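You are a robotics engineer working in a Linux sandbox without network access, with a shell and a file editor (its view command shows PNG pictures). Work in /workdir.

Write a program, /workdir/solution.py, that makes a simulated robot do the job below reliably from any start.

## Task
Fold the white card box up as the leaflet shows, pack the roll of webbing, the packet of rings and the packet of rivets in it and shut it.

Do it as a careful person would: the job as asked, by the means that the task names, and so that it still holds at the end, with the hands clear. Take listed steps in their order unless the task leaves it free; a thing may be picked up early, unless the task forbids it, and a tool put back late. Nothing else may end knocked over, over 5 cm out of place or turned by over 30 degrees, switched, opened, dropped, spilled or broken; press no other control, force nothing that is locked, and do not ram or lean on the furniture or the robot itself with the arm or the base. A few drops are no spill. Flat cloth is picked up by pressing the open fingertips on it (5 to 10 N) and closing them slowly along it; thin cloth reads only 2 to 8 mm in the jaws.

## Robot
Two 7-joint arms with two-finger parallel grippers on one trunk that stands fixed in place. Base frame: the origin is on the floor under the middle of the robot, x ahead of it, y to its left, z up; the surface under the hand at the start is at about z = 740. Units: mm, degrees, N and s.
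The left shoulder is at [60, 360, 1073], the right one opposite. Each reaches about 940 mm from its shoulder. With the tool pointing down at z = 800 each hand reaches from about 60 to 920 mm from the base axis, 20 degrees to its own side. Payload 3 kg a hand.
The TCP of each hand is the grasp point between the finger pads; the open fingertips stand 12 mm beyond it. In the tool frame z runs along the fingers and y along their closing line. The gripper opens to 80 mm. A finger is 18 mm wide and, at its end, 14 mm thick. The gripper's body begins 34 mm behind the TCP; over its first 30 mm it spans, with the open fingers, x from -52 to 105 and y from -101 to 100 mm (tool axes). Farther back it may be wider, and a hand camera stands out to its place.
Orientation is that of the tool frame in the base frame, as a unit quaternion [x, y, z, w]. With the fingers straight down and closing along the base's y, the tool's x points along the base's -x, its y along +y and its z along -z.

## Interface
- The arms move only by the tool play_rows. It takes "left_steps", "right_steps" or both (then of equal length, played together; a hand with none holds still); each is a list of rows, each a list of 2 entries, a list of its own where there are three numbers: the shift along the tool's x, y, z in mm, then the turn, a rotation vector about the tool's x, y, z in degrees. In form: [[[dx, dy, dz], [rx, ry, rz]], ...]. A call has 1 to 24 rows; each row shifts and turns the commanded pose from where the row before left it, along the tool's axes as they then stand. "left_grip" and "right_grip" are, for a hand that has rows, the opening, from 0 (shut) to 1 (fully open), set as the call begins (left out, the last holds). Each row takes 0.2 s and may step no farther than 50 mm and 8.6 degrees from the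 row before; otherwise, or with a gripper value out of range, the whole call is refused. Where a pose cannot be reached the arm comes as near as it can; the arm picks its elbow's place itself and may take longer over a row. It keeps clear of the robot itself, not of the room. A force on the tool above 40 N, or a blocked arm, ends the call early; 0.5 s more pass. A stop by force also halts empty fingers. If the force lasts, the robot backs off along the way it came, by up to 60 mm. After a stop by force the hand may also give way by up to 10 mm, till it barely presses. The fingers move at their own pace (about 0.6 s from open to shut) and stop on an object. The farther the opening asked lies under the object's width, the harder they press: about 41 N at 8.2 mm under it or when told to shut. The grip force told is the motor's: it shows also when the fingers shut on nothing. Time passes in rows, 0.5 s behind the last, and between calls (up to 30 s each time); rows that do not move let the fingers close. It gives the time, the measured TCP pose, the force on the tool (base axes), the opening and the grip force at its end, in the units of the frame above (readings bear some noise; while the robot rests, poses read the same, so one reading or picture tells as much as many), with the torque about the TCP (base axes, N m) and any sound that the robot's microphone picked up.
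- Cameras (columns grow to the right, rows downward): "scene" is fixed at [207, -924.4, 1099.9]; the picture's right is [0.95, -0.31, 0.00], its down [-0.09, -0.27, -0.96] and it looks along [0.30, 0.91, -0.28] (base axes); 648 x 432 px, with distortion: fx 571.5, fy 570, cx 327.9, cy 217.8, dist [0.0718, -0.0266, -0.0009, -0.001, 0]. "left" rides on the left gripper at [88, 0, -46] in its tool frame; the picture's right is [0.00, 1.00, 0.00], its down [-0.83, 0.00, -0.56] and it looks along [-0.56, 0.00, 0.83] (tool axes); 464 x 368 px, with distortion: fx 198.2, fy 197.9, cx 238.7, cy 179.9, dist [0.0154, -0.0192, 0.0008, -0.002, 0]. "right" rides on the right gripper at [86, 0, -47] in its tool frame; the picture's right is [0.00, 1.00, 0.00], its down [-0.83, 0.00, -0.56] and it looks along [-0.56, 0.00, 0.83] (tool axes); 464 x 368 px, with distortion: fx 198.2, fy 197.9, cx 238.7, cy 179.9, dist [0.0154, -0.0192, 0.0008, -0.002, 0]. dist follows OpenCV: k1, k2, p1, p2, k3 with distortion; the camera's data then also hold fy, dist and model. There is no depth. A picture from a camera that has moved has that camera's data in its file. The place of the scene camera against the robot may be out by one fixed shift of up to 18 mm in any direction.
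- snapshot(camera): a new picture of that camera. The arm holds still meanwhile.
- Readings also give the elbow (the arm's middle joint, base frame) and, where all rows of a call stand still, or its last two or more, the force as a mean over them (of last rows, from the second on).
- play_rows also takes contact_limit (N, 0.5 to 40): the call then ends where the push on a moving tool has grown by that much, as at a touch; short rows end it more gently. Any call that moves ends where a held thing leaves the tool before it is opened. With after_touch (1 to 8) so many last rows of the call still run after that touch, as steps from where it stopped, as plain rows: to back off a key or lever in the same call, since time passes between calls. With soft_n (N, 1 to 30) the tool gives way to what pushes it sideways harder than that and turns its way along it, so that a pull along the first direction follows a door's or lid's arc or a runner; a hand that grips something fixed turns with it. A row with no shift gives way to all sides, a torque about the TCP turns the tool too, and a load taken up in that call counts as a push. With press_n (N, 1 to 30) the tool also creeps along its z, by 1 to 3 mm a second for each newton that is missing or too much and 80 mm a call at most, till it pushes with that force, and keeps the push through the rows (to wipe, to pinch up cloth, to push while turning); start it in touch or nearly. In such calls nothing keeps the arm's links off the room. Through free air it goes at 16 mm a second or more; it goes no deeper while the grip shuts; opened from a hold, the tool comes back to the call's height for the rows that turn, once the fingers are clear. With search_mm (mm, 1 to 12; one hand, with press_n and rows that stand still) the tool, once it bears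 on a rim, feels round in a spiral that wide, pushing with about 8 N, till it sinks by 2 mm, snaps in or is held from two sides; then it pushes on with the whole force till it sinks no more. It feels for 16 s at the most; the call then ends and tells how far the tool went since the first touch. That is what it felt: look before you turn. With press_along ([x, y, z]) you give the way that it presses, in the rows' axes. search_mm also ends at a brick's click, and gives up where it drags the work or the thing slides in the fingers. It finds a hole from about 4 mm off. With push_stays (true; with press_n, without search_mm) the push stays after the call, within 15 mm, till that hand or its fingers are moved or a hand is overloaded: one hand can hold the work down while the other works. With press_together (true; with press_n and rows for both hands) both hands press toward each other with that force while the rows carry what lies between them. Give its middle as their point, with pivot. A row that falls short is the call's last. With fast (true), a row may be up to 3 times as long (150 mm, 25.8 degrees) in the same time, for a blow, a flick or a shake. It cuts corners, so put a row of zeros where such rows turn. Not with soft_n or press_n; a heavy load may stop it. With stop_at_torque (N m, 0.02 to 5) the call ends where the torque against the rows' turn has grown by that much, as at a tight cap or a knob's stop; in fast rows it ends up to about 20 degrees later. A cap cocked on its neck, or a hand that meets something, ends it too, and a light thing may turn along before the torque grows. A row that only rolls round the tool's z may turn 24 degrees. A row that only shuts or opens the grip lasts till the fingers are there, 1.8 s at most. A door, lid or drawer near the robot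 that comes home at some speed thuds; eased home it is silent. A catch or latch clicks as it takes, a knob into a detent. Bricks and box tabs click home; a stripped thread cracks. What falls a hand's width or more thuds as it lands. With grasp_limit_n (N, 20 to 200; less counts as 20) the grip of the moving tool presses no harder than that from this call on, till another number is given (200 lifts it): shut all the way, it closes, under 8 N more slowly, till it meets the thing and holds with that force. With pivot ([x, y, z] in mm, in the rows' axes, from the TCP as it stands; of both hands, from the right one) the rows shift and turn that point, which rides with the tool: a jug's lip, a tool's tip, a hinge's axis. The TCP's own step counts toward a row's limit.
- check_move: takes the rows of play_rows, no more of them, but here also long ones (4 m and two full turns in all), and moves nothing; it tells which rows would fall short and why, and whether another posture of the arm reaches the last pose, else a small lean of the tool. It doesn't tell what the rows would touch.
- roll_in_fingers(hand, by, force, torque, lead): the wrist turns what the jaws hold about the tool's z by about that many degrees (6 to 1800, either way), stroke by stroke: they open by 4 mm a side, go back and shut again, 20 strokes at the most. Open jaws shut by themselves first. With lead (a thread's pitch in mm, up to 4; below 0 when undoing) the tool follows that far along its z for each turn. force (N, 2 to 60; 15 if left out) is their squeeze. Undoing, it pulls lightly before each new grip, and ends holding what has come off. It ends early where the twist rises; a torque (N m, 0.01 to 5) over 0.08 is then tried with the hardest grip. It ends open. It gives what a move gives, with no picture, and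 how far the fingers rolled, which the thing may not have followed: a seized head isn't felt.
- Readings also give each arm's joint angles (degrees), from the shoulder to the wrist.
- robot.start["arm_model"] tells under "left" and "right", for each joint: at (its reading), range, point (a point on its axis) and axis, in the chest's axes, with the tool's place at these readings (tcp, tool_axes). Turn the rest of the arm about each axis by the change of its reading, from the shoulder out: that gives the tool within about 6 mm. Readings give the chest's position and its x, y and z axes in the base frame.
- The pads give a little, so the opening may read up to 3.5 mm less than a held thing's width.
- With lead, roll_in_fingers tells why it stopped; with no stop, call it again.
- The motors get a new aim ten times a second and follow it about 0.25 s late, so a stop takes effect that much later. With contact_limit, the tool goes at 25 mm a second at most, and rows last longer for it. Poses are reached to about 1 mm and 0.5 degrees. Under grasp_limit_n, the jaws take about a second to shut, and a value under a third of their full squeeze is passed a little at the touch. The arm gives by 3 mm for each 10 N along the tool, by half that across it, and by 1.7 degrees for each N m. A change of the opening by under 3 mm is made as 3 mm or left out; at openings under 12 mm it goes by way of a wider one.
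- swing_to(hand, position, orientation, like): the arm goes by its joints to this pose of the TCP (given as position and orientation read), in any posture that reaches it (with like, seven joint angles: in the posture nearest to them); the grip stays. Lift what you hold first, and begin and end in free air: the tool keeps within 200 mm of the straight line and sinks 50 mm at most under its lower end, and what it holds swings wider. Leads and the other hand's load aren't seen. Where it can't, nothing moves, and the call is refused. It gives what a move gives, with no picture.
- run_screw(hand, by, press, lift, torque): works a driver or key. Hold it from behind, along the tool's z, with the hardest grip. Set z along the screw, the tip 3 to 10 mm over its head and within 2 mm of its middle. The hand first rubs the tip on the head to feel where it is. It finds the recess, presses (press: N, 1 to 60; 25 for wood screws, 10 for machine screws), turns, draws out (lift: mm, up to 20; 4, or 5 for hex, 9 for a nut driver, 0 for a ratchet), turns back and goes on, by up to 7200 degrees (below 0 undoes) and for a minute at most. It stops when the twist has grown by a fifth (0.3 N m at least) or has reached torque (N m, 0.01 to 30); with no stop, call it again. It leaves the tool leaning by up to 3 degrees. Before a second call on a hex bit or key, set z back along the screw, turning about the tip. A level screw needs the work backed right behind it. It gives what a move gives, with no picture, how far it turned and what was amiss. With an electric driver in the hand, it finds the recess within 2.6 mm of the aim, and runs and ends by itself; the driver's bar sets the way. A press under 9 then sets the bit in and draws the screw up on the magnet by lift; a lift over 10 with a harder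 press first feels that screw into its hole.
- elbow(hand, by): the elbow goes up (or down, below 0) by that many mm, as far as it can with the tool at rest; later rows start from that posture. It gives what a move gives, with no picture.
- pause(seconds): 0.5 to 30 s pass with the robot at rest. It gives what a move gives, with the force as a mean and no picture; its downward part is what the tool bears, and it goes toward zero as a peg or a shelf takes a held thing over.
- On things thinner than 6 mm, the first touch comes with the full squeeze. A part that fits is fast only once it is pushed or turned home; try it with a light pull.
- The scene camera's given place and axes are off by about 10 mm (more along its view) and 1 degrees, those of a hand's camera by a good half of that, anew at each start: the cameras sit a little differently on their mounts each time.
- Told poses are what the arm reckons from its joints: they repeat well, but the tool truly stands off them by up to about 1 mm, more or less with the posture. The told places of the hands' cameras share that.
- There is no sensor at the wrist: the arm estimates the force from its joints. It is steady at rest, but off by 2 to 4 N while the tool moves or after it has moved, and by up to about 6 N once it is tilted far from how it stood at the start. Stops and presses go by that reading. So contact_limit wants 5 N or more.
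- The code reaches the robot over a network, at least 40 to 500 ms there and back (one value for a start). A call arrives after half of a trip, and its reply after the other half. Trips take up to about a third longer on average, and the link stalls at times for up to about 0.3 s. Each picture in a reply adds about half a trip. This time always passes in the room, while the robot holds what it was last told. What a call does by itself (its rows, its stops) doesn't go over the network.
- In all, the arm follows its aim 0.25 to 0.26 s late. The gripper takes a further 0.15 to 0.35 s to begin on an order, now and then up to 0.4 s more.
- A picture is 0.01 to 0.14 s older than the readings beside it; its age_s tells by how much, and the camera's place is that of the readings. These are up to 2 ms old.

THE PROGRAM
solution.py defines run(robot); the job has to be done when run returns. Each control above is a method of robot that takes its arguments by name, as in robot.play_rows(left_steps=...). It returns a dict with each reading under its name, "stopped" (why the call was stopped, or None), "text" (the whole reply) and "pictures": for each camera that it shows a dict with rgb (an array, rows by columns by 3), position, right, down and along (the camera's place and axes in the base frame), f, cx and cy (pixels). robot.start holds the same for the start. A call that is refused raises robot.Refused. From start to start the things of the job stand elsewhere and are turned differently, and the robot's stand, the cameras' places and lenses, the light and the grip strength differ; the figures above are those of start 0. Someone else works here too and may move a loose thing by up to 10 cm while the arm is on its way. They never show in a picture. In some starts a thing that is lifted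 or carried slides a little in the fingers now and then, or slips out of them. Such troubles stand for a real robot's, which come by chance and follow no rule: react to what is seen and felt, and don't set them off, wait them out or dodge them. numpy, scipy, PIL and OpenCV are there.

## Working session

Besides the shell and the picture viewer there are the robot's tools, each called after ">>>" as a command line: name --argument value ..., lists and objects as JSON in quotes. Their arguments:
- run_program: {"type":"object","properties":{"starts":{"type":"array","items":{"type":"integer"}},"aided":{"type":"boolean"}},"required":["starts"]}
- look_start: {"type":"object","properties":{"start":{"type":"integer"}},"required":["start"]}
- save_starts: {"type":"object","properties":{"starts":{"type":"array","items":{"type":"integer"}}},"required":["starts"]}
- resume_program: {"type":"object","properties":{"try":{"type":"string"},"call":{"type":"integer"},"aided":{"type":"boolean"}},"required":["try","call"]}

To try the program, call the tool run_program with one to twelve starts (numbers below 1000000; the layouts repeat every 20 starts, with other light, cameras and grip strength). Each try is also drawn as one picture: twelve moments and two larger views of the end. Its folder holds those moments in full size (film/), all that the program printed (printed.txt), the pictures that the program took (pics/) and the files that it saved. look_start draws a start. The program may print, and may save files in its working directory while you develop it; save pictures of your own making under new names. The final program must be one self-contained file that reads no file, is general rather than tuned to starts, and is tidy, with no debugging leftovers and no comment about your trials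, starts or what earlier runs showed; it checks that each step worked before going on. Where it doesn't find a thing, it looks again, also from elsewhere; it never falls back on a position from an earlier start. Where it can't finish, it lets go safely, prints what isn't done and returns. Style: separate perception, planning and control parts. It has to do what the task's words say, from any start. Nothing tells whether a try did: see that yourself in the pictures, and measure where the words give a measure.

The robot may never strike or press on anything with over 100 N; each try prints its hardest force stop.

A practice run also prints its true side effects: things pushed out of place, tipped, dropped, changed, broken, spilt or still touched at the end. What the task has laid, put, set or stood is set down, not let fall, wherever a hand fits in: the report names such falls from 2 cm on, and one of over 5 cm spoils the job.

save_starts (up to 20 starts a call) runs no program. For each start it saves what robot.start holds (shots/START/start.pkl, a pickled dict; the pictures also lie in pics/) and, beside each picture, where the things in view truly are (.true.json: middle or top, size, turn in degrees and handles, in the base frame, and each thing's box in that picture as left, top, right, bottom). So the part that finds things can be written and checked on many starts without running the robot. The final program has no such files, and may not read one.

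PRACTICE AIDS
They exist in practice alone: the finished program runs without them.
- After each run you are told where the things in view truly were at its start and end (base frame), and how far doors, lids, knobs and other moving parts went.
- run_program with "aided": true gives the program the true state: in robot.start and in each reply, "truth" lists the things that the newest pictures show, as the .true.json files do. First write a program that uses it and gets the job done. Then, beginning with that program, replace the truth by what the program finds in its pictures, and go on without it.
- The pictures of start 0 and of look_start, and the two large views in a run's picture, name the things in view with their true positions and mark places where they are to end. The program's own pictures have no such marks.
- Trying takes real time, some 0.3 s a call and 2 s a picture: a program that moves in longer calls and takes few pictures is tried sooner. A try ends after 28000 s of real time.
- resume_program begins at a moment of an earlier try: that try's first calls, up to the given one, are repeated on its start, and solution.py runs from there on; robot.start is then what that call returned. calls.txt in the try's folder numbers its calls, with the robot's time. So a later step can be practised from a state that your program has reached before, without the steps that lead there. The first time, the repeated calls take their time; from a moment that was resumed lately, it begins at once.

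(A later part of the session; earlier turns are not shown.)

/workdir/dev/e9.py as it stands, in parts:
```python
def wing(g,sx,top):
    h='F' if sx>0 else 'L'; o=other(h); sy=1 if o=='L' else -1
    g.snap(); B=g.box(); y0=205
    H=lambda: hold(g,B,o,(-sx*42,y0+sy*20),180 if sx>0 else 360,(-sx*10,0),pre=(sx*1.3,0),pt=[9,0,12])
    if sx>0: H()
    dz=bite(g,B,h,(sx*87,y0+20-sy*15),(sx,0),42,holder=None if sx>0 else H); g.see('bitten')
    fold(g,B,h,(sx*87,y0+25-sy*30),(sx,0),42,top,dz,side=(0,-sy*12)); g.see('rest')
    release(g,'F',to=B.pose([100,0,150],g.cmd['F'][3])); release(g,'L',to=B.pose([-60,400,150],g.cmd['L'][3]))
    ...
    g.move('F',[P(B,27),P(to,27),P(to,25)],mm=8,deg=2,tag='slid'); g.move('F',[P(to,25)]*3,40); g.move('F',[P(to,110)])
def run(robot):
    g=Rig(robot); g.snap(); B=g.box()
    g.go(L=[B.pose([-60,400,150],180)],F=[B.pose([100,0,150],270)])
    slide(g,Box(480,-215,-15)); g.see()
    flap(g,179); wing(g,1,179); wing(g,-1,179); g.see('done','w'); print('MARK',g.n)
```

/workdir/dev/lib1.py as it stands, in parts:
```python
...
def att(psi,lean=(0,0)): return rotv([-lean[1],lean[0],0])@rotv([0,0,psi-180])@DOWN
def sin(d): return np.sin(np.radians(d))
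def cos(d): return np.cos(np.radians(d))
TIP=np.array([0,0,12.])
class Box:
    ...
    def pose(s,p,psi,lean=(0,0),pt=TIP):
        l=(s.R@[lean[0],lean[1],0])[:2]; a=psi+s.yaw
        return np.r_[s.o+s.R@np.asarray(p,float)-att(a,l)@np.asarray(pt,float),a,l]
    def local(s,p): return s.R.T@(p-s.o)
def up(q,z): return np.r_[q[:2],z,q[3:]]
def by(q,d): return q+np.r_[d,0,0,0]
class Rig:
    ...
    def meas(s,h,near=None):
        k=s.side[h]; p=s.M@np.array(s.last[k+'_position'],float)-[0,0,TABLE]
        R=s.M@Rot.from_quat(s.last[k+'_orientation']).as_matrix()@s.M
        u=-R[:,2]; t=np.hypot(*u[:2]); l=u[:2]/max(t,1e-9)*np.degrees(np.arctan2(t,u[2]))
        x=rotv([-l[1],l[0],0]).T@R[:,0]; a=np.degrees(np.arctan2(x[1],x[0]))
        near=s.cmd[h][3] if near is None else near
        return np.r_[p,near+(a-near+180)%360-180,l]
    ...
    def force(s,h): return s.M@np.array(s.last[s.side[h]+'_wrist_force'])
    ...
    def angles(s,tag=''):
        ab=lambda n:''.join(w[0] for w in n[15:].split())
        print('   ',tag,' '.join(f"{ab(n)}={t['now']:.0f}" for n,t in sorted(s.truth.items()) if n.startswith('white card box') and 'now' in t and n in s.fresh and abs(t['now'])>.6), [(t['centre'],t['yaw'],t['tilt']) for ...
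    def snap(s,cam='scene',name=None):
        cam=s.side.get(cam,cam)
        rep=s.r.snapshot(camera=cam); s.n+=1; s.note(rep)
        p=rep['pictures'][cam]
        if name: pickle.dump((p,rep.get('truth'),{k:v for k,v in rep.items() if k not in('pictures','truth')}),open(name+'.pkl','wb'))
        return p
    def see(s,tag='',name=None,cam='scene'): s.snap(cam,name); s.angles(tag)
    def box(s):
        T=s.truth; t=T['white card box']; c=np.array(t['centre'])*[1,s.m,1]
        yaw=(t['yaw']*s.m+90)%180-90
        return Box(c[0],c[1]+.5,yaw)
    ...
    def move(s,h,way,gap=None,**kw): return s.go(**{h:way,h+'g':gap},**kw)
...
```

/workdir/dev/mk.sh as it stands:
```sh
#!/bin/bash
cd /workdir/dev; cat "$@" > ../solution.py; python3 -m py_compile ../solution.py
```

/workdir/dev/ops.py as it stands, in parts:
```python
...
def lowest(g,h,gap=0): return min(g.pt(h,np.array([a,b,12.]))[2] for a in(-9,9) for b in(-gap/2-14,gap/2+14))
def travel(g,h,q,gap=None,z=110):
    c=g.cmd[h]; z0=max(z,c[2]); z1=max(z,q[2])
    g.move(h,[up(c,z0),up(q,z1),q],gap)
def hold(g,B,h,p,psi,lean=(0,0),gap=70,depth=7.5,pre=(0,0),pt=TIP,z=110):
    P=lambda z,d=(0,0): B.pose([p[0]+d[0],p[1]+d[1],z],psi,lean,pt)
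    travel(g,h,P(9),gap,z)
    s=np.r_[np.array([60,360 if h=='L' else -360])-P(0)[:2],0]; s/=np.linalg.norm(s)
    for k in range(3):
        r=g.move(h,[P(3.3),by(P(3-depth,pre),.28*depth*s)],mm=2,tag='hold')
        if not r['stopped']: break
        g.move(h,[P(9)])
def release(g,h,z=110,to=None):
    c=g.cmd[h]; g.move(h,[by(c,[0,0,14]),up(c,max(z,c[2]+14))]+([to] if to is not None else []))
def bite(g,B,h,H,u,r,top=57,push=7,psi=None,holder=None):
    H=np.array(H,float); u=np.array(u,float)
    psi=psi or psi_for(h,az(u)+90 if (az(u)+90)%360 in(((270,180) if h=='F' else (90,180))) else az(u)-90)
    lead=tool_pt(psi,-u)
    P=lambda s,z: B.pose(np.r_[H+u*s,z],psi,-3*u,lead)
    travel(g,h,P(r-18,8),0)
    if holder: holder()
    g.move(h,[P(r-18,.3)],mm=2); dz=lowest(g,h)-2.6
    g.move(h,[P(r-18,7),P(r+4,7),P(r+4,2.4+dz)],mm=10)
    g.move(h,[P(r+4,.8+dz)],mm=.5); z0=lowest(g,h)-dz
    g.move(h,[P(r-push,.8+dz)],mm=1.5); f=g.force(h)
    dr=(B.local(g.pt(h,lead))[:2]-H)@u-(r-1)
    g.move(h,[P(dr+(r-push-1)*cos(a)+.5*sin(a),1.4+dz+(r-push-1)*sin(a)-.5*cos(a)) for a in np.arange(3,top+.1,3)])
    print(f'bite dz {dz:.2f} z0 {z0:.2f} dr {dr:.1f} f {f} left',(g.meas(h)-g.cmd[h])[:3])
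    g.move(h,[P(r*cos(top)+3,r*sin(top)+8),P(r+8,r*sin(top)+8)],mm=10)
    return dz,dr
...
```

```bash
cd /workdir
python3 - <<'E'
s=open('dev/ops.py').read()
s=s.replace("""    g.move(h,[P(r+4,.8+dz)],mm=.5); z0=lowest(g,h)-dz
""","""    zc=.9; zs=[]
    for k in range(4):
        g.move(h,[P(r+3,zc+dz)],mm=.5); z0=lowest(g,h)-dz; zs.append(round(z0,1))
        if z0<1.0: break
        zc-=min(.6,z0-.7)
    print(zs,zc)
""").replace("g.move(h,[P(r-push,.8+dz)],mm=1.5); f=g.force(h)","g.move(h,[P(r-push,(zc+.8)/2+dz)],mm=1.5); f=g.force(h); z0=lowest(g,h)-dz")
s=s.replace("def hold(g,B,h,p,psi,lean=(0,0),gap=70,depth=7.5,pre=(0,0),pt=TIP,z=110):\n    P=lambda z,d=(0,0): B.pose([p[0]+d[0],p[1]+d[1],z],psi,lean,pt)",
"def hold(g,B,h,p,psi,lean=(0,0),gap=70,depth=7.5,pre=(0,0),pt=TIP,z=110,top=0):\n    P=lambda z,d=(0,0): B.pose([p[0]+d[0],p[1]+d[1],z+top],psi,lean,pt)")
open('dev/ops.py','w').write(s)
s=open('dev/e9.py').read()
open('dev/e9a.py','w').write(s[:s.index('def run(')])
E
cat > dev/e10.py <<'E'
def lidpt(b,l,s,off):
    "point s along the lid from its hinge and off outside of its middle plane"
    d=lambda a:np.array([cos(a),sin(a)])
    return np.array([86,1.4])+51*d(b)+s*d(b+l)+off*d(b+l-90)
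def lid(g):
    g.snap(); B=g.box()
    hold(g,B,'F',(0,-88.4),270,lean=(0,-22),gap=76,pt=[-3,0,12],top=50.5)
    P=lambda yz,l=0: B.pose([0,yz[0],yz[1]],90,(0,l),[-9,0,12])
    travel(g,'L',P((310,6)),0)
    g.move('L',[P(lidpt(0,0,159,-4.5))],mm=2,tag='push'); g.see()
    g.move('L',[P(lidpt(0,a,159,-4.5)) for a in np.arange(2,56,2)],tag='arc'); g.see()
    g.move('L',[P(lidpt(0,54,159,-4.5)+[10,4]),P(lidpt(0,40,180,-8)),P(lidpt(0,20,180,-8))],mm=12); g.see('rest')
    E=lambda b,l,s=164.4: lidpt(b,l,s,0)+[0,-16]
    g.move('L',[P(E(0,27)+[8,-3]),P(E(0,27,160))],mm=4); g.see()
    for b,l in((10,34),(25,38),(45,40)):
        g.move('L',[P(E(b,l,162))],mm=8); g.see((b,l))
    for b,l in((58,40),(72,40),(86,41),(91,50),(91,62),(88,70),(88,74),(88,78),(88,84),(90,90),(90,91.5)):
        g.move('L',[P(lidpt(b,l,147,1.4))],mm=6,tag='shut' if l>65 else ''); g.see((b,l))
    g.move('L',[by(g.cmd['L'],[0,0,70])],mm=5,tag='off'); g.see('free','s')
    release(g,'L',to=B.pose([0,250,200],90)); release(g,'F',to=B.pose([0,-200,200],270)); g.see('end','e')
def run(robot):
    g=Rig(robot); wing(g,1,178); print('MARK',g.n); lid(g)
E
sh dev/mk.sh lib1.py geo.py ops.py e9a.py e10.py; tail -1 runs/041_start0/calls.txt
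```

```text
209 459.3 s snapshot
```

>>> resume_program --try "041_start0" --call 209 --aided true

```text
start 0: the program ran to its end; ended at 566 s after 51 calls; force stops 0; side effects: set box roll is still touched; picture: runs/042_start0/film.png
truly, at the start (base frame, mm): white card box middle [493.0, -49.0, 741.0], turned 0.0 degrees; roll of webbing middle [401.0, -391.0, 750.0], turned 9.0 degrees; white card box inside top [493.0, -48.0, 743.0], turned 0.0 degrees; packet of rings middle [683.0, -334.0, 750.0], turned 109.0 degrees; packet of rivets middle [546.0, 404.0, 750.0], turned -165.0 degrees; white card box lid middle [493.0, 170.0, 741.0], turned to 0.0 degrees (shut 90.0, open 0.0); white card box back wall middle [493.0, 63.0, 741.0], turned to -0.0 degrees (shut 90.0, open 0.0); white card box right lid wing middle [600.0, 173.0, 741.0], turned to 0.0 degrees (shut 90.0, open 0.0); white card box right back ear middle [610.0, 62.0, 741.0], turned to 0.0 degrees (shut 90.0, open 0.0); white card box left lid wing middle [386.0, 173.0, 741.0], turned to 0.0 degrees (shut 90.0, open 0.0); white card box lid flap middle [494.0, 272.0, 741.0], turned to 0.0 degrees (shut 90.0, open 0.0); white card box left back ear middle [376.0, 63.0, 741.0], turned to 0.0 degrees (shut 90.0, open 0.0); white card box inner wall middle [492.0, -219.0, 741.0], turned to -0.0 degrees (shut 90.0, open 0.0); white card box right side middle [610.0, -50.0, 741.0], turned to 0.0 degrees (shut 90.0, open 0.0); white card box wall top middle [492.0, -191.0, 741.0], turned to -0.0 degrees (shut 90.0, open 0.0); white card box front wall middle [493.0, -162.0, 741.0], turned to -0.0 degrees (shut 90.0, open 0.0)
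truly, at the end (base frame, mm): white card box middle [469.0, -215.0, 742.0], turned -18.0 degrees; roll of webbing middle [401.0, -391.0, 750.0], turned 9.0 degrees; packet of rings middle [683.0, -334.0, 750.0], turned 109.0 degrees; packet of rivets middle [546.0, 404.0, 750.0], turned -165.0 degrees; white card box wall top middle [444.0, -295.0, 793.0], turned to 77.7 degrees (shut 90.0, open 0.0); white card box front wall middle [443.0, -298.0, 767.0], turned to 89.6 degrees (shut 90.0, open 0.0); white card box inner wall middle [445.0, -291.0, 769.0], turned to 101.3 degrees (shut 90.0, open 0.0); white card box right front ear middle [504.0, -313.0, 768.0], turned to 89.6 degrees (shut 90.0, open 0.0); white card box right side middle [557.0, -243.0, 768.0], turned to 88.6 degrees (shut 90.0, open 0.0); white card box left side middle [381.0, -187.0, 768.0], turned to 88.6 degrees (shut 90.0, open 0.0); white card box left back ear middle [434.0, -116.0, 769.0], turned to 88.3 degrees (shut 90.0, open 0.0); white card box right back ear middle [555.0, -153.0, 769.0], turned to 87.3 degrees (shut 90.0, open 0.0); white card box back wall middle [503.0, -108.0, 742.0], turned to -0.5 degrees (shut 90.0, open 0.0); white card box lid middle [535.0, -6.0, 742.0], turned to -0.2 degrees (shut 90.0, open 0.0); white card box right lid wing middle [617.0, -28.0, 762.0], turned to 96.5 degrees (shut 90.0, open 0.0); white card box left lid wing middle [455.0, 23.0, 762.0], turned to 96.4 degrees (shut 90.0, open 0.0)
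truly, parts that move: white card box lid turns from 90 (shut) to 0 (open) degrees: 0 at the start, -0.3 to 0.2 on the way, -0.2 at the end; white card box back wall turns from 90 (shut) to 0 (open) degrees: -0 at the start, -1.2 to -0 on the way, -0.5 at the end; white card box right lid wing turns from 90 (shut) to 0 (open) degrees: 0 at the start, 0 to 172 on the way, 96.5 at the end; white card box right back ear turns from 90 (shut) to 0 (open) degrees: 0 at the start, 0 to 87.5 on the way, 87.3 at the end; white card box left lid wing turns from 90 (shut) to 0 (open) degrees: 0 at the start, 0 to 172 on the way, 96.4 at the end; white card box lid flap turns from 90 (shut) to 0 (open) degrees: 0 at the start, 0 to 172 on the way, 96.8 at the end; white card box left back ear turns from 90 (shut) to 0 (open) degrees: 0 at the start, 0 to 88.5 on the way, 88.3 at the end; white card box inner wall turns from 90 (shut) to 0 (open) degrees: -0 at the start, -0 to 101.3 on the way, 101.3 at the end
3] hold t=466 L: d[ 0.9 -1.1  7.1] F[-1.5  1.9 17.7] g69.8 F: d[-0.3  0.   0.2] F[-2.1 -0.7 -0.8] g69.6  
[np.float64(0.3)] 0.9
bite dz 0.32 z0 1.04 dr 0.6 f [12.5 -2.7 -1.9] left [ 5.6 -4.1  3.1]
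    bitten iw=101 lbe=88 llw=96 ls=89 lf=97 rbe=87 rlw=22 rs=89 [([470.0, -215.0, 742.0], -17.0, 0)]
[14] fold t=499 L: d[-0.3 -1.3  7.2] F[-4.4  1.8 19.7] g70.0 F: d[ 1.1 -0.3  3.3] F[-2.4 -2.6  8.1] g0.0  
    peak lbe=88 llw=96 ls=89 lf=97 rbe=87 rfe=90 rlw=172 rs=89 [([469.0, -215.0, 742.0], -18.0, 0)]
    rest lbe=88 llw=96 ls=89 lf=97 rbe=87 rfe=90 rlw=96 rs=89 [([469.0, -215.0, 742.0], -18.0, 0)]
MARK 20
[23] hold t=516 L: d[-0.7 -0.5 -0.4] F[1.  0.1 0.4] g70.0 F: d[ 2.3 -0.6  6.8] F[-1.4 -1.8 27.8] g76.4  
[25] push t=523 L: d[ 2.6  4.2 -0.5] F[1.9 6.6 1. ] g0.0 F: d[ 2.1 -0.6  6.7] F[-1.7 -2.2 27.9] g76.4  
     fw=90 iw=101 lfe=90 llw=96 ls=89 lf=107 rfe=90 rlw=96 rs=89 wt=78 [([469.0, -215.0, 742.0], -18.0, 1)]
[28] arc t=531 L: d[-0.4  0.5 -0.1] F[ 0.8 -0.4  1. ] g0.0 F: d[ 2.  -0.6  6.7] F[-1.6 -1.4 28.2] g76.4  
     fw=90 iw=101 lfe=90 llw=96 ls=89 lf=97 rfe=90 rlw=96 rs=89 wt=78 [([469.0, -215.0, 742.0], -18.0, 1)]
    rest fw=90 iw=101 lfe=90 llw=96 ls=89 lf=97 rfe=90 rlw=96 rs=89 wt=78 [([469.0, -215.0, 742.0], -18.0, 0)]
     fw=90 iw=101 lfe=90 llw=96 ls=89 lf=97 rfe=90 rlw=96 rs=89 wt=78 [([469.0, -215.0, 742.0], -18.0, 0)]
    (10, 34) fw=90 iw=101 lfe=90 llw=96 ls=89 lf=97 rfe=90 rlw=96 rs=89 wt=78 [([469.0, -215.0, 742.0], -18.0, 0)]
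    (25, 38) fw=90 iw=101 lfe=90 llw=96 ls=89 lf=97 rfe=90 rlw=96 rs=89 wt=78 [([469.0, -215.0, 742.0], -18.0, 0)]
    (45, 40) fw=90 iw=101 lbe=88 lfe=90 ls=89 rbe=87 rfe=90 rs=89 wt=78 [([469.0, -215.0, 742.0], -18.0, 0)]
    (58, 40) fw=90 iw=101 lbe=88 lfe=90 ls=89 rbe=87 rfe=90 rs=89 wt=78 [([469.0, -215.0, 742.0], -18.0, 0)]
    (72, 40) fw=90 iw=101 lbe=88 lfe=90 ls=89 rbe=87 rfe=90 rs=89 wt=78 [([469.0, -215.0, 742.0], -18.0, 0)]
    (86, 41) fw=90 iw=101 lbe=88 lfe=90 ls=89 rbe=87 rfe=90 rs=89 wt=78 [([469.0, -215.0, 742.0], -18.0, 0)]
    (91, 50) fw=90 iw=101 lbe=88 lfe=90 ls=89 rbe=87 rfe=90 rs=89 wt=78 [([469.0, -215.0, 742.0], -18.0, 0)]
    (91, 62) fw=90 iw=101 lbe=88 lfe=90 ls=89 rbe=87 rfe=90 rs=89 wt=78 [([469.0, -215.0, 742.0], -18.0, 0)]
[50] shut t=565 L: d[-0.5 -0.9 -2.4] F[-0.1 -0.4 -0.4] g0.0 F: d[ 1.9 -0.6  6.7] F[-2.5 -1.9 26.9] g76.4  
    (88, 70) fw=90 iw=101 lbe=88 lfe=90 ls=89 rbe=87 rfe=90 rs=89 wt=78 [([469.0, -215.0, 742.0], -18.0, 0)]
HANDS TOO CLOSE 1.7932532815062672 shut
```

```bash
cd /workdir; cat > dev/e10.py <<'E'
def lidpt(b,l,s,off):
    "point s along the lid from its hinge and off outside of its middle plane"
    d=lambda a:np.array([cos(a),sin(a)])
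    return np.array([86,1.4])+51*d(b)+s*d(b+l)+off*d(b+l-90)
def lid(g):
    g.snap(); B=g.box()
    hold(g,B,'F',(0,-88.4),270,lean=(0,-22),gap=76,pt=[-3,0,12],top=50.5,depth=5.5)
    G=lambda b,l,h=17: B.pose(np.r_[0,lidpt(b,l,163-h*sin(8),-h*cos(8))],180,(0,-8-b-l))
    travel(g,'L',G(0,0,60),30); g.move('L',[G(0,0)],mm=10); g.move('L',[G(0,0)]*5,0,grasp_limit_n=20,tag='grip'); g.see()
    g.move('L',[G(a,0) for a in np.arange(3,46,3)],tag='arc'); g.see()
    g.move('L',[G(a,0) for a in np.arange(42,23,-3)]); g.move('L',[G(24,0)]*4,30); g.move('L',[G(24,0,70)],mm=12); g.see('rest')
    P=lambda yz,l: B.pose([0,yz[0],yz[1]],90,(0,l),[-9,0,12])
    E=lambda b,l,s=164.4,lean=30: P(lidpt(b,l,s,0)-22*np.array([sin(lean),cos(lean)]),lean)
    g.move('L',[up(P((330,0),0),170),E(18,0,195),E(18,0,175)],0); g.move('L',[E(22,0,162)],mm=4); g.see()
    for b,l in((32,12),(40,22)):
        g.move('L',[E(b,l,163)],mm=8); g.see((b,l))
    for b,l,s,ln in((50,32,140,30),(55,38,100,30),(72,38,90,20),(88,38,90,10),(91,50,92,10),(91,62,96,10),(88,70,100,10),(88,74,100,10),(88,78,100,10),(88,84,100,10),(90,90,100,10),(90,92,100,10)):
        q=B.pose(np.r_[0,lidpt(b,l,s,1.4)],90,(0,ln),[-9 if b+l<180-ln else 9,0,12]) if b+l<180-ln else B.pose(np.r_[0,lidpt(b,l,s-18,1.4)],90,(0,ln),[9,0,12])
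        g.move('L',[q],mm=6,tag='shut' if l>75 else ''); g.see((b,l))
    g.move('L',[by(g.cmd['L'],[0,0,70])],mm=5,tag='off'); g.see('free','s')
    release(g,'L',to=B.pose([0,250,200],90)); release(g,'F',to=B.pose([0,-200,200],270)); g.see('end','e')
def run(robot):
    g=Rig(robot); lid(g)
E
python3 - <<'E'
s=open('/workdir/dev/lib1.py').read()
s=s.replace("""print('   ',tag,' '.join(f"{ab(n)}={t['now']:.0f}" for n,t in sorted(s.truth.items()) if n.startswith('white card box') and 'now' in t and n in s.fresh and abs(t['now'])>.6), [(t['centre'],t['yaw'],t['tilt']) for n,t in s.truth.items() if n=='white card box' and n in s.fresh])""",
"""now={ab(n):round(t['now']) for n,t in sorted(s.truth.items()) if n.startswith('white card box') and 'now' in t and n in s.fresh}
        now.update({'box':(*[int(v) for v in t['centre']],t['yaw'],t['tilt']) for n,t in s.truth.items() if n=='white card box' and n in s.fresh})
        old=s.__dict__.setdefault('old',{}); print('   ',tag,' '.join(f'{k}={v}' for k,v in now.items() if old.get(k,0)!=v)); old.update(now)""")
open('/workdir/dev/lib1.py','w').write(s)
E
sh dev/mk.sh lib1.py geo.py ops.py e9a.py e10.py
```

```text
(no output)
```

>>> resume_program --try "042_start0" --call 229 --aided true

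```text
start 0: the program ran to its end; ended at 591 s after 49 calls; force stops 0; side effects: none; picture: runs/043_start0/film.png
truly, at the start (base frame, mm): white card box middle [493.0, -49.0, 741.0], turned 0.0 degrees; roll of webbing middle [401.0, -391.0, 750.0], turned 9.0 degrees; white card box inside top [493.0, -48.0, 743.0], turned 0.0 degrees; packet of rings middle [683.0, -334.0, 750.0], turned 109.0 degrees; packet of rivets middle [546.0, 404.0, 750.0], turned -165.0 degrees; white card box lid middle [493.0, 170.0, 741.0], turned to 0.0 degrees (shut 90.0, open 0.0); white card box back wall middle [493.0, 63.0, 741.0], turned to -0.0 degrees (shut 90.0, open 0.0); white card box right lid wing middle [600.0, 173.0, 741.0], turned to 0.0 degrees (shut 90.0, open 0.0); white card box right back ear middle [610.0, 62.0, 741.0], turned to 0.0 degrees (shut 90.0, open 0.0); white card box left lid wing middle [386.0, 173.0, 741.0], turned to 0.0 degrees (shut 90.0, open 0.0); white card box lid flap middle [494.0, 272.0, 741.0], turned to 0.0 degrees (shut 90.0, open 0.0); white card box left back ear middle [376.0, 63.0, 741.0], turned to 0.0 degrees (shut 90.0, open 0.0); white card box inner wall middle [492.0, -219.0, 741.0], turned to -0.0 degrees (shut 90.0, open 0.0); white card box right side middle [610.0, -50.0, 741.0], turned to 0.0 degrees (shut 90.0, open 0.0); white card box wall top middle [492.0, -191.0, 741.0], turned to -0.0 degrees (shut 90.0, open 0.0); white card box front wall middle [493.0, -162.0, 741.0], turned to -0.0 degrees (shut 90.0, open 0.0)
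truly, at the end (base frame, mm): white card box middle [470.0, -214.0, 741.0], turned -18.0 degrees; roll of webbing middle [401.0, -391.0, 750.0], turned 9.0 degrees; white card box inside top [470.0, -213.0, 743.0], turned -18.0 degrees; packet of rings middle [683.0, -334.0, 750.0], turned 109.0 degrees; packet of rivets middle [546.0, 404.0, 750.0], turned -165.0 degrees; white card box lid flap middle [559.0, 68.0, 776.0], turned to 96.9 degrees (shut 90.0, open 0.0); white card box wall top middle [444.0, -294.0, 793.0], turned to 77.6 degrees (shut 90.0, open 0.0); white card box right lid wing middle [617.0, -29.0, 771.0], turned to 96.4 degrees (shut 90.0, open 0.0); white card box lid middle [536.0, -6.0, 751.0], turned to -2.4 degrees (shut 90.0, open 0.0); white card box left lid wing middle [456.0, 22.0, 771.0], turned to 96.4 degrees (shut 90.0, open 0.0); white card box front wall middle [443.0, -297.0, 767.0], turned to 89.6 degrees (shut 90.0, open 0.0); white card box inner wall middle [445.0, -290.0, 769.0], turned to 101.4 degrees (shut 90.0, open 0.0); white card box right front ear middle [504.0, -313.0, 768.0], turned to 89.6 degrees (shut 90.0, open 0.0); white card box back wall middle [503.0, -107.0, 744.0], turned to 5.5 degrees (shut 90.0, open 0.0); white card box right back ear middle [556.0, -153.0, 768.0], turned to 87.3 degrees (shut 90.0, open 0.0); white card box left back ear middle [434.0, -115.0, 768.0], turned to 88.3 degrees (shut 90.0, open 0.0)
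truly, parts that move: white card box lid turns from 90 (shut) to 0 (open) degrees: 0 at the start, -2.4 to 14.8 on the way, -2.4 at the end; white card box back wall turns from 90 (shut) to 0 (open) degrees: -0 at the start, -0.8 to 32.5 on the way, 5.5 at the end; white card box right lid wing turns from 90 (shut) to 0 (open) degrees: 0 at the start, 0 to 172 on the way, 96.4 at the end; white card box right back ear turns from 90 (shut) to 0 (open) degrees: 0 at the start, 0 to 87.4 on the way, 87.3 at the end; white card box left lid wing turns from 90 (shut) to 0 (open) degrees: 0 at the start, 0 to 96.5 on the way, 96.4 at the end; white card box lid flap turns from 90 (shut) to 0 (open) degrees: 0 at the start, 0 to 106.9 on the way, 96.9 at the end; white card box left back ear turns from 90 (shut) to 0 (open) degrees: 0 at the start, 0 to 88.4 on the way, 88.3 at the end; white card box inner wall turns from 90 (shut) to 0 (open) degrees: -0 at the start, -0 to 101.4 on the way, 101.4 at the end
[3] hold t=516 L: d[0.3 0.  1. ] F[0.2 0.2 0.6] g70.0 F: d[ 1.7 -0.1  5.1] F[-2.7 -1.6 21.5] g76.4  
[6] grip t=525 L: d[ 0.9  0.6 -0.2] F[-1.3 -2.5  0.7] g2.8 F: d[ 1.7 -0.1  5.1] F[-2.8 -1.  21.1] g76.4  
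     fw=90 iw=101 llw=96 ls=89 lf=98 rfe=90 rlw=96 rs=89 wt=78 box=(469, -214, 742, -18.0, 0)
[8] arc t=529 L: d[2.2 1.8 0.1] F[ 1.7  2.  -1.2] g2.8 F: d[ 1.6 -0.5  5. ] F[-2.4 -1.  20.9] g76.4  
     bw=32 l=15 lf=96 box=(470, -214, 743, -18.0, 1)
    rest lbe=88 l=-2 lf=97 box=(470, -214, 742, -18.0, 0)
     bw=5 lf=107
    (32, 12) lf=97
    (40, 22) 
    (50, 32) rbe=87
    (55, 38) 
    (72, 38) 
    (88, 38) 
    (91, 50) 
    (91, 62) 
    (88, 70) 
    (88, 74) 
[37] shut t=574 L: d[ 3.5  1.7 -0.8] F[-0.3  0.6  0.1] g0.0 F: d[1.8 0.  4.9] F[-2.3 -0.3 20. ] g76.4  
    (88, 78) 
[39] shut t=576 L: d[3.1 1.5 0.1] F[ 0.9 -0.1  0.3] g0.0 F: d[1.8 0.  4.9] F[-2.4 -0.4 19.4] g76.4  
    (88, 84) box=(470, -214, 741, -18.0, 0)
[41] shut t=578 L: d[ 3.4  1.5 -1. ] F[-0.2 -0.6  0.2] g0.0 F: d[1.8 0.  4.9] F[-2.3 -0.1 19.2] g76.4  
    (90, 90) box=(470, -214, 742, -18.0, 0)
[43] shut t=580 L: d[ 3.4  1.7 -0.7] F[ 1.  -0.6  0.2] g0.0 F: d[1.8 0.  4.9] F[-2.3 -0.4 19.4] g76.4  
    (90, 92) box=(470, -214, 741, -18.0, 0)
[45] off t=584 L: d[ 3.5  0.9 -0.8] F[0.3 0.3 0.1] g0.0 F: d[1.8 0.  4.9] F[-2.2 -0.6 19.1] g76.4  
    free 
    end bw=6
```

```bash
cd /workdir; python3 - <<'E'
s=open('dev/e10.py').read()
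s=s.replace("lean=(0,-22),gap=76","lean=(0,-35),gap=76")
s=s.replace("180,(0,-8-b-l))","180,(0,-8-(b+l)*.85))")
s=s.replace("np.arange(3,46,3)","np.arange(3,70,3)").replace("np.arange(42,23,-3)","np.arange(66,29,-4)").replace("G(24,0)]*4","G(30,0)]*4").replace("G(24,0,70)","G(30,0,70)")
s=s.replace("E(18,0,195),E(18,0,175)],0); g.move('L',[E(22,0,162)]","E(17,0,195),E(17,0,175)],0); g.move('L',[E(20,0,160)]")
open('dev/e10.py','w').write(s)
E
sh dev/mk.sh lib1.py geo.py ops.py e9a.py e10.py
```

```text
(no output)
```

>>> resume_program --try "042_start0" --call 229 --aided true

```text
start 0: the program ran to its end; ended at 592 s after 49 calls; force stops 2, the hardest at 48 N; side effects: none; picture: runs/044_start0/film.png
truly, at the start (base frame, mm): white card box middle [493.0, -49.0, 741.0], turned 0.0 degrees; roll of webbing middle [401.0, -391.0, 750.0], turned 9.0 degrees; white card box inside top [493.0, -48.0, 743.0], turned 0.0 degrees; packet of rings middle [683.0, -334.0, 750.0], turned 109.0 degrees; packet of rivets middle [546.0, 404.0, 750.0], turned -165.0 degrees; white card box lid middle [493.0, 170.0, 741.0], turned to 0.0 degrees (shut 90.0, open 0.0); white card box back wall middle [493.0, 63.0, 741.0], turned to -0.0 degrees (shut 90.0, open 0.0); white card box right lid wing middle [600.0, 173.0, 741.0], turned to 0.0 degrees (shut 90.0, open 0.0); white card box right back ear middle [610.0, 62.0, 741.0], turned to 0.0 degrees (shut 90.0, open 0.0); white card box left lid wing middle [386.0, 173.0, 741.0], turned to 0.0 degrees (shut 90.0, open 0.0); white card box lid flap middle [494.0, 272.0, 741.0], turned to 0.0 degrees (shut 90.0, open 0.0); white card box left back ear middle [376.0, 63.0, 741.0], turned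 to 0.0 degrees (shut 90.0, open 0.0); white card box inner wall middle [492.0, -219.0, 741.0], turned to -0.0 degrees (shut 90.0, open 0.0); white card box right side middle [610.0, -50.0, 741.0], turned to 0.0 degrees (shut 90.0, open 0.0); white card box wall top middle [492.0, -191.0, 741.0], turned to -0.0 degrees (shut 90.0, open 0.0); white card box front wall middle [493.0, -162.0, 741.0], turned to -0.0 degrees (shut 90.0, open 0.0)
truly, at the end (base frame, mm): white card box middle [473.0, -217.0, 741.0], turned -18.0 degrees; roll of webbing middle [401.0, -391.0, 750.0], turned 9.0 degrees; white card box inside top [473.0, -215.0, 743.0], turned -18.0 degrees; packet of rings middle [683.0, -334.0, 750.0], turned 109.0 degrees; packet of rivets middle [546.0, 404.0, 750.0], turned -165.0 degrees; white card box lid flap middle [502.0, -126.0, 941.0], turned to 93.5 degrees (shut 90.0, open 0.0); white card box lid middle [509.0, -105.0, 862.0], turned to 42.2 degrees (shut 90.0, open 0.0); white card box left lid wing middle [423.0, -97.0, 865.0], turned to 96.3 degrees (shut 90.0, open 0.0); white card box wall top middle [447.0, -296.0, 793.0], turned to 77.8 degrees (shut 90.0, open 0.0); white card box right lid wing middle [584.0, -150.0, 865.0], turned to 96.3 degrees (shut 90.0, open 0.0); white card box front wall middle [446.0, -299.0, 767.0], turned to 89.6 degrees (shut 90.0, open 0.0); white card box back wall middle [505.0, -118.0, 761.0], turned to 49.2 degrees (shut 90.0, open 0.0); white card box left back ear middle [438.0, -117.0, 768.0], turned to 88.5 degrees (shut 90.0, open 0.0); white card box right back ear middle [559.0, -156.0, 768.0], turned to 88.1 degrees (shut 90.0, open 0.0); white card box left side middle [385.0, -188.0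, 767.0], turned to 88.6 degrees (shut 90.0, open 0.0); white card box right side middle [560.0, -245.0, 767.0], turned to 88.6 degrees (shut 90.0, open 0.0)
truly, parts that move: white card box lid turns from 90 (shut) to 0 (open) degrees: 0 at the start, -0.1 to 73.6 on the way, 42.2 at the end; white card box back wall turns from 90 (shut) to 0 (open) degrees: -0 at the start, -1.1 to 90.7 on the way, 49.2 at the end; white card box right lid wing turns from 90 (shut) to 0 (open) degrees: 0 at the start, 0 to 96.5 on the way, 96.3 at the end; white card box right back ear turns from 90 (shut) to 0 (open) degrees: 0 at the start, 0 to 94.8 on the way, 88.1 at the end; white card box left lid wing turns from 90 (shut) to 0 (open) degrees: 0 at the start, 0 to 96.5 on the way, 96.3 at the end; white card box lid flap turns from 90 (shut) to 0 (open) degrees: 0 at the start, 0 to 98.2 on the way, 93.5 at the end; white card box left back ear turns from 90 (shut) to 0 (open) degrees: 0 at the start, 0 to 90.1 on the way, 88.5 at the end; white card box inner wall turns from 90 (shut) to 0 (open) degrees: -0 at the start, -0 to 101.5 on the way, 101.3 at the end
[3] hold t=516 L: d[0.  0.  0.8] F[0.9 0.6 1.2] g70.0 F: d[ 1.  -0.7  4.4] F[-0.8 -1.1 20.5] g76.2  
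[6] grip t=524 L: d[0.7 0.4 0.3] F[-0.2 -0.4 -0.6] g2.8 F: d[ 0.7 -0.6  4. ] F[-2.  -1.8 18.8] g76.2  
     fw=90 iw=101 lbe=88 llw=96 ls=89 lf=98 rlw=96 rs=89 wt=78 box=(469, -214, 742, -18.0, 0)
[8] arc t=530 L: d[2.  1.  1.2] F[-0.3  4.3  1.3] g2.8 F: d[ 0.8 -0.8  3.9] F[-3.5 -0.7 17.5] g76.2  
     bw=57 l=16 lf=85 box=(469, -214, 741, -17.0, 0)
    rest l=2 lf=93 rbe=87 box=(469, -214, 741, -18.0, 0)
     bw=19 l=3
    (32, 12) bw=37 l=7
    (40, 22) bw=49 l=10 box=(469, -214, 742, -18.0, 0)
    (50, 32) bw=64 l=12 box=(469, -214, 743, -18.0, 1)
    (55, 38) bw=69 l=17 rbe=88 box=(469, -214, 741, -18.0, 0)
    (72, 38) bw=78 lbe=89 l=28 rbe=89 box=(469, -214, 742, -18.0, 0)
    (88, 38) bw=90 lbe=90 l=34 rbe=90
    (91, 50) l=51 box=(469, -214, 742, -18.0, 1)
    (91, 62) l=63 box=(469, -214, 741, -18.0, 0)
    (88, 70) l=67
    (88, 74) iw=102 l=71
[37] shut t=575 L: d[3.1 1.7 2.5] F[-0.4  3.9  8.1] g0.0 F: d[ 0.5 -1.2  3.1] F[-4.1 -2.5 14.1] g76.4  
    (88, 78) l=74
[39] shut t=577 L: d[ 4.   3.1 11.7] F[-4.7 15.8 28.6] g0.0 F: d[ 0.4 -1.7  3.2] F[-3.5 -4.1 13.1] g76.4  
    (88, 84) bw=91 l=73 rbe=95 box=(470, -214, 741, -18.0, 0)
[41] shut t=579 L: d[ 6.   4.7 23.5] F[ 0.4 -0.5  3.2] g10.0 F: d[ 1.2 -2.8  3.3] F[-3.  -1.7  3.3] g76.4 STOP stopped in row 2 (left hand): the force on the tool passed its limit at 48 N (the readings are from after the stop); the commanded pose is now the mea 
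    (90, 90) bw=90 l=74 rbe=91 box=(472, -216, 741, -18.0, 0)
[43] shut t=581 L: d[ 6.7  3.2 26.5] F[0.4 2.9 4.3] g0.2 F: d[ 0.  -0.7 -0.2] F[-5.6 -3.2  4. ] g76.4 STOP stopped in row 5 (left hand): the force on the tool passed its limit at 45 N (the readings are from after the stop); the commanded pose is now the mea 
    (90, 92) iw=101 lf=94 rbe=90 box=(473, -217, 741, -18.0, 0)
[45] off t=585 L: d[ 0.2 -0.9 -0.5] F[0.3 0.4 0. ] g0.2 F: d[-0.2 -0.2  0.5] F[-4.3 -2.2  3. ] g76.4  
    free bw=79 l=58 rbe=89 box=(472, -218, 741, -18.0, 0)
    end bw=49 lbe=88 l=42 rbe=88 box=(473, -217, 741, -18.0, 0)
```

```bash
cd /workdir
python3 - <<'E'
s=open('dev/e10.py').read()
s=s.replace("hold(g,B,'F',(0,-88.4),270,lean=(0,-35),gap=76,pt=[-3,0,12],top=50.5,depth=5.5)","hold(g,B,'F',(0,-88.4),270,lean=(0,-35),gap=76,pt=[5,0,12],top=50.5,depth=5.5)")
s=s.replace("        g.move('L',[q],mm=6,tag='shut' if l>75 else ''); g.see((b,l))",
"""        g.move('L',[q],mm=6,tag='shut' if l>69 else ''); g.see((b,l))
        if l==50:
            c=g.cmd['F']; p=B.local(c[:3]+att(c[3],c[4:])@[5,0,12]); g.move('F',[B.pose(p,270,(0,-a),[5,0,12]) for a in np.arange(33,19,-2)],tag='roll'); g.cmd['L']=g.meas('L')
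        if l==80: release(g,'F',to=B.pose([0,-200,150],270))""")
s=s.replace("(88,78,100,10),(88,84,100,10)","(88,77,100,10),(88,80,100,10),(89,85,100,10)")
open('dev/e10.py','w').write(s)
s=open('dev/ops.py').read()
s=s.replace("c=g.cmd[h]; g.move(h,[by(c,[0,0,14]),up(c,max(z,c[2]+14))]","c=g.cmd[h]; u=-att(c[3],c[4:])[:,2]; g.move(h,[by(c,14*u),by(c,u*max(z-c[2],14))]")
open('dev/ops.py','w').write(s)
E
sh dev/mk.sh lib1.py geo.py ops.py e9a.py e10.py
```

```text
(no output)
```

>>> resume_program --try "042_start0" --call 229 --aided true

```text
start 0: the program ran to its end; ended at 598 s after 53 calls; force stops 0; side effects: none; picture: runs/045_start0/film.png
truly, at the start (base frame, mm): white card box middle [493.0, -49.0, 741.0], turned 0.0 degrees; roll of webbing middle [401.0, -391.0, 750.0], turned 9.0 degrees; white card box inside top [493.0, -48.0, 743.0], turned 0.0 degrees; packet of rings middle [683.0, -334.0, 750.0], turned 109.0 degrees; packet of rivets middle [546.0, 404.0, 750.0], turned -165.0 degrees; white card box lid middle [493.0, 170.0, 741.0], turned to 0.0 degrees (shut 90.0, open 0.0); white card box back wall middle [493.0, 63.0, 741.0], turned to -0.0 degrees (shut 90.0, open 0.0); white card box right lid wing middle [600.0, 173.0, 741.0], turned to 0.0 degrees (shut 90.0, open 0.0); white card box right back ear middle [610.0, 62.0, 741.0], turned to 0.0 degrees (shut 90.0, open 0.0); white card box left lid wing middle [386.0, 173.0, 741.0], turned to 0.0 degrees (shut 90.0, open 0.0); white card box lid flap middle [494.0, 272.0, 741.0], turned to 0.0 degrees (shut 90.0, open 0.0); white card box left back ear middle [376.0, 63.0, 741.0], turned to 0.0 degrees (shut 90.0, open 0.0); white card box inner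 wall middle [492.0, -219.0, 741.0], turned to -0.0 degrees (shut 90.0, open 0.0); white card box right side middle [610.0, -50.0, 741.0], turned to 0.0 degrees (shut 90.0, open 0.0); white card box wall top middle [492.0, -191.0, 741.0], turned to -0.0 degrees (shut 90.0, open 0.0); white card box front wall middle [493.0, -162.0, 741.0], turned to -0.0 degrees (shut 90.0, open 0.0)
truly, at the end (base frame, mm): white card box middle [466.0, -228.0, 741.0], turned -18.0 degrees; roll of webbing middle [401.0, -391.0, 750.0], turned 9.0 degrees; white card box inside top [466.0, -226.0, 743.0], turned -18.0 degrees; packet of rings middle [683.0, -334.0, 750.0], turned 109.0 degrees; packet of rivets middle [546.0, 404.0, 750.0], turned -165.0 degrees; white card box wall top middle [440.0, -307.0, 793.0], turned to 77.3 degrees (shut 90.0, open 0.0); white card box lid middle [496.0, -137.0, 860.0], turned to 54.0 degrees (shut 90.0, open 0.0); white card box lid flap middle [483.0, -176.0, 930.0], turned to 96.6 degrees (shut 90.0, open 0.0); white card box front wall middle [439.0, -310.0, 767.0], turned to 89.6 degrees (shut 90.0, open 0.0); white card box inner wall middle [441.0, -304.0, 769.0], turned to 101.7 degrees (shut 90.0, open 0.0); white card box left lid wing middle [409.0, -129.0, 858.0], turned to 96.4 degrees (shut 90.0, open 0.0); white card box right lid wing middle [570.0, -182.0, 858.0], turned to 96.3 degrees (shut 90.0, open 0.0); white card box back wall middle [498.0, -130.0, 762.0], turned to 51.7 degrees (shut 90.0, open 0.0); white card box left back ear middle [432.0, -128.0, 767.0], turned to 88.3 degrees (shut 90.0, open 0.0); white card box right back ear middle [552.0, -168.0, 767.0], turned to 88.1 degrees (shut 90.0, open 0.0);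 white card box right side middle [553.0, -256.0, 767.0], turned to 89.4 degrees (shut 90.0, open 0.0)
truly, parts that move: white card box lid turns from 90 (shut) to 0 (open) degrees: 0 at the start, -0.3 to 91.3 on the way, 54 at the end; white card box back wall turns from 90 (shut) to 0 (open) degrees: -0 at the start, -1.3 to 90.5 on the way, 51.7 at the end; white card box right lid wing turns from 90 (shut) to 0 (open) degrees: 0 at the start, 0 to 96.5 on the way, 96.3 at the end; white card box right back ear turns from 90 (shut) to 0 (open) degrees: 0 at the start, 0 to 90.1 on the way, 88.1 at the end; white card box left lid wing turns from 90 (shut) to 0 (open) degrees: 0 at the start, 0 to 96.5 on the way, 96.4 at the end; white card box lid flap turns from 90 (shut) to 0 (open) degrees: 0 at the start, 0 to 116.1 on the way, 96.6 at the end; white card box left back ear turns from 90 (shut) to 0 (open) degrees: 0 at the start, 0 to 90.1 on the way, 88.3 at the end; white card box inner wall turns from 90 (shut) to 0 (open) degrees: -0 at the start, -0 to 101.7 on the way, 101.7 at the end
[3] hold t=516 L: d[0.  0.2 0.5] F[-0.1  0.6  0.3] g70.0 F: d[ 1.1 -0.4  4.6] F[-0.7 -1.2 20.7] g76.4  
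[6] grip t=524 L: d[0.9 0.4 0.7] F[ 0.2 -1.1 -0.1] g2.8 F: d[ 0.7 -0.4  4.2] F[-1.8 -0.8 19.1] g76.2  
     fw=90 iw=101 lbe=88 llw=96 ls=89 lf=98 rlw=96 rs=89 wt=78 box=(469, -214, 742, -17.0, 0)
[8] arc t=530 L: d[2.1 0.6 1.1] F[1.4 4.4 0.2] g2.8 F: d[ 0.6 -0.3  4. ] F[-1.9  0.6 18.2] g76.4  
     bw=56 l=16 lf=85 box=(469, -214, 741, -17.0, 0)
    rest l=2 lf=93 rbe=87
     bw=19 l=3
    (32, 12) bw=36 l=7
    (40, 22) bw=49 l=11 box=(469, -214, 742, -17.0, 0)
    (50, 32) bw=64 l=12 box=(469, -214, 743, -17.0, 1)
    (55, 38) bw=68 l=18 rbe=88 box=(469, -214, 741, -17.0, 0)
    (72, 38) bw=78 lbe=89 l=29 rbe=89 box=(469, -214, 742, -17.0, 0)
    (88, 38) bw=90 lbe=90 l=34 rbe=90 box=(469, -214, 741, -18.0, 0)
    (91, 50) l=51 box=(469, -214, 743, -18.0, 1)
[31] roll t=570 L: d[ 2.7  0.8 -0.9] F[0.3 0.3 0.8] g0.0 F: d[ 0.8 -1.1  4.1] F[-6.7 -3.1 16.1] g76.6  
    (91, 62) l=61 lf=116 box=(470, -214, 742, -17.0, 0)
[34] shut t=575 L: d[ 0.6 -0.1  0.8] F[-0.6  0.6  1.5] g0.0 F: d[ 1.  -1.3  4.1] F[-6.7 -4.  15.1] g76.6  
    (88, 70) iw=102 l=67 lf=97 wt=77 box=(470, -214, 741, -17.0, 0)
[36] shut t=577 L: d[ 0.1 -0.7  0.6] F[0.6 1.  1.1] g0.0 F: d[ 1.  -1.3  4.1] F[-6.7 -3.5 15.3] g76.6  
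    (88, 74) l=71
[38] shut t=579 L: d[-0.1 -1.   0.5] F[1.6 0.7 1.8] g0.0 F: d[ 1.1 -1.2  4.1] F[-6.8 -3.3 15. ] g76.6  
    (88, 77) l=74 lf=99
[40] shut t=581 L: d[-0.2 -1.   0.2] F[ 0.8 -0.6  2.1] g0.0 F: d[ 1.1 -1.2  4.1] F[-6.5 -3.4 15.1] g76.6  
    (88, 80) l=78 lf=98
[43] shut t=584 L: d[ 0.4 -1.   0.6] F[0.4 0.2 0.9] g0.0 F: d[0.2 0.  0.1] F[-2.5  1.2 -1.3] g76.4  
    (89, 85) l=83 lf=97 box=(470, -215, 741, -18.0, 0)
[45] shut t=586 L: d[ 0.2 -1.   0.4] F[0.3 0.4 2.5] g0.0 F: d[0.2 0.1 0.2] F[-2.5  1.2 -1.4] g76.4  
    (90, 90) l=90
[47] shut t=588 L: d[ 0.4 -1.   0.7] F[ 0.6 -0.3  2.7] g0.0 F: d[0.1 0.  0.2] F[-2.5  1.3 -1.4] g76.4  
    (90, 92) l=91
[49] off t=592 L: d[ 0.5 -1.3  0.2] F[ 0.  -0.7  1.3] g0.0 F: d[0.2 0.1 0.1] F[-2.8  1.5 -0.8] g76.4  
    free bw=82 l=61 rbe=89 box=(466, -227, 741, -18.0, 0)
    end bw=52 lbe=88 l=54 rbe=88 box=(466, -228, 741, -18.0, 0)
```

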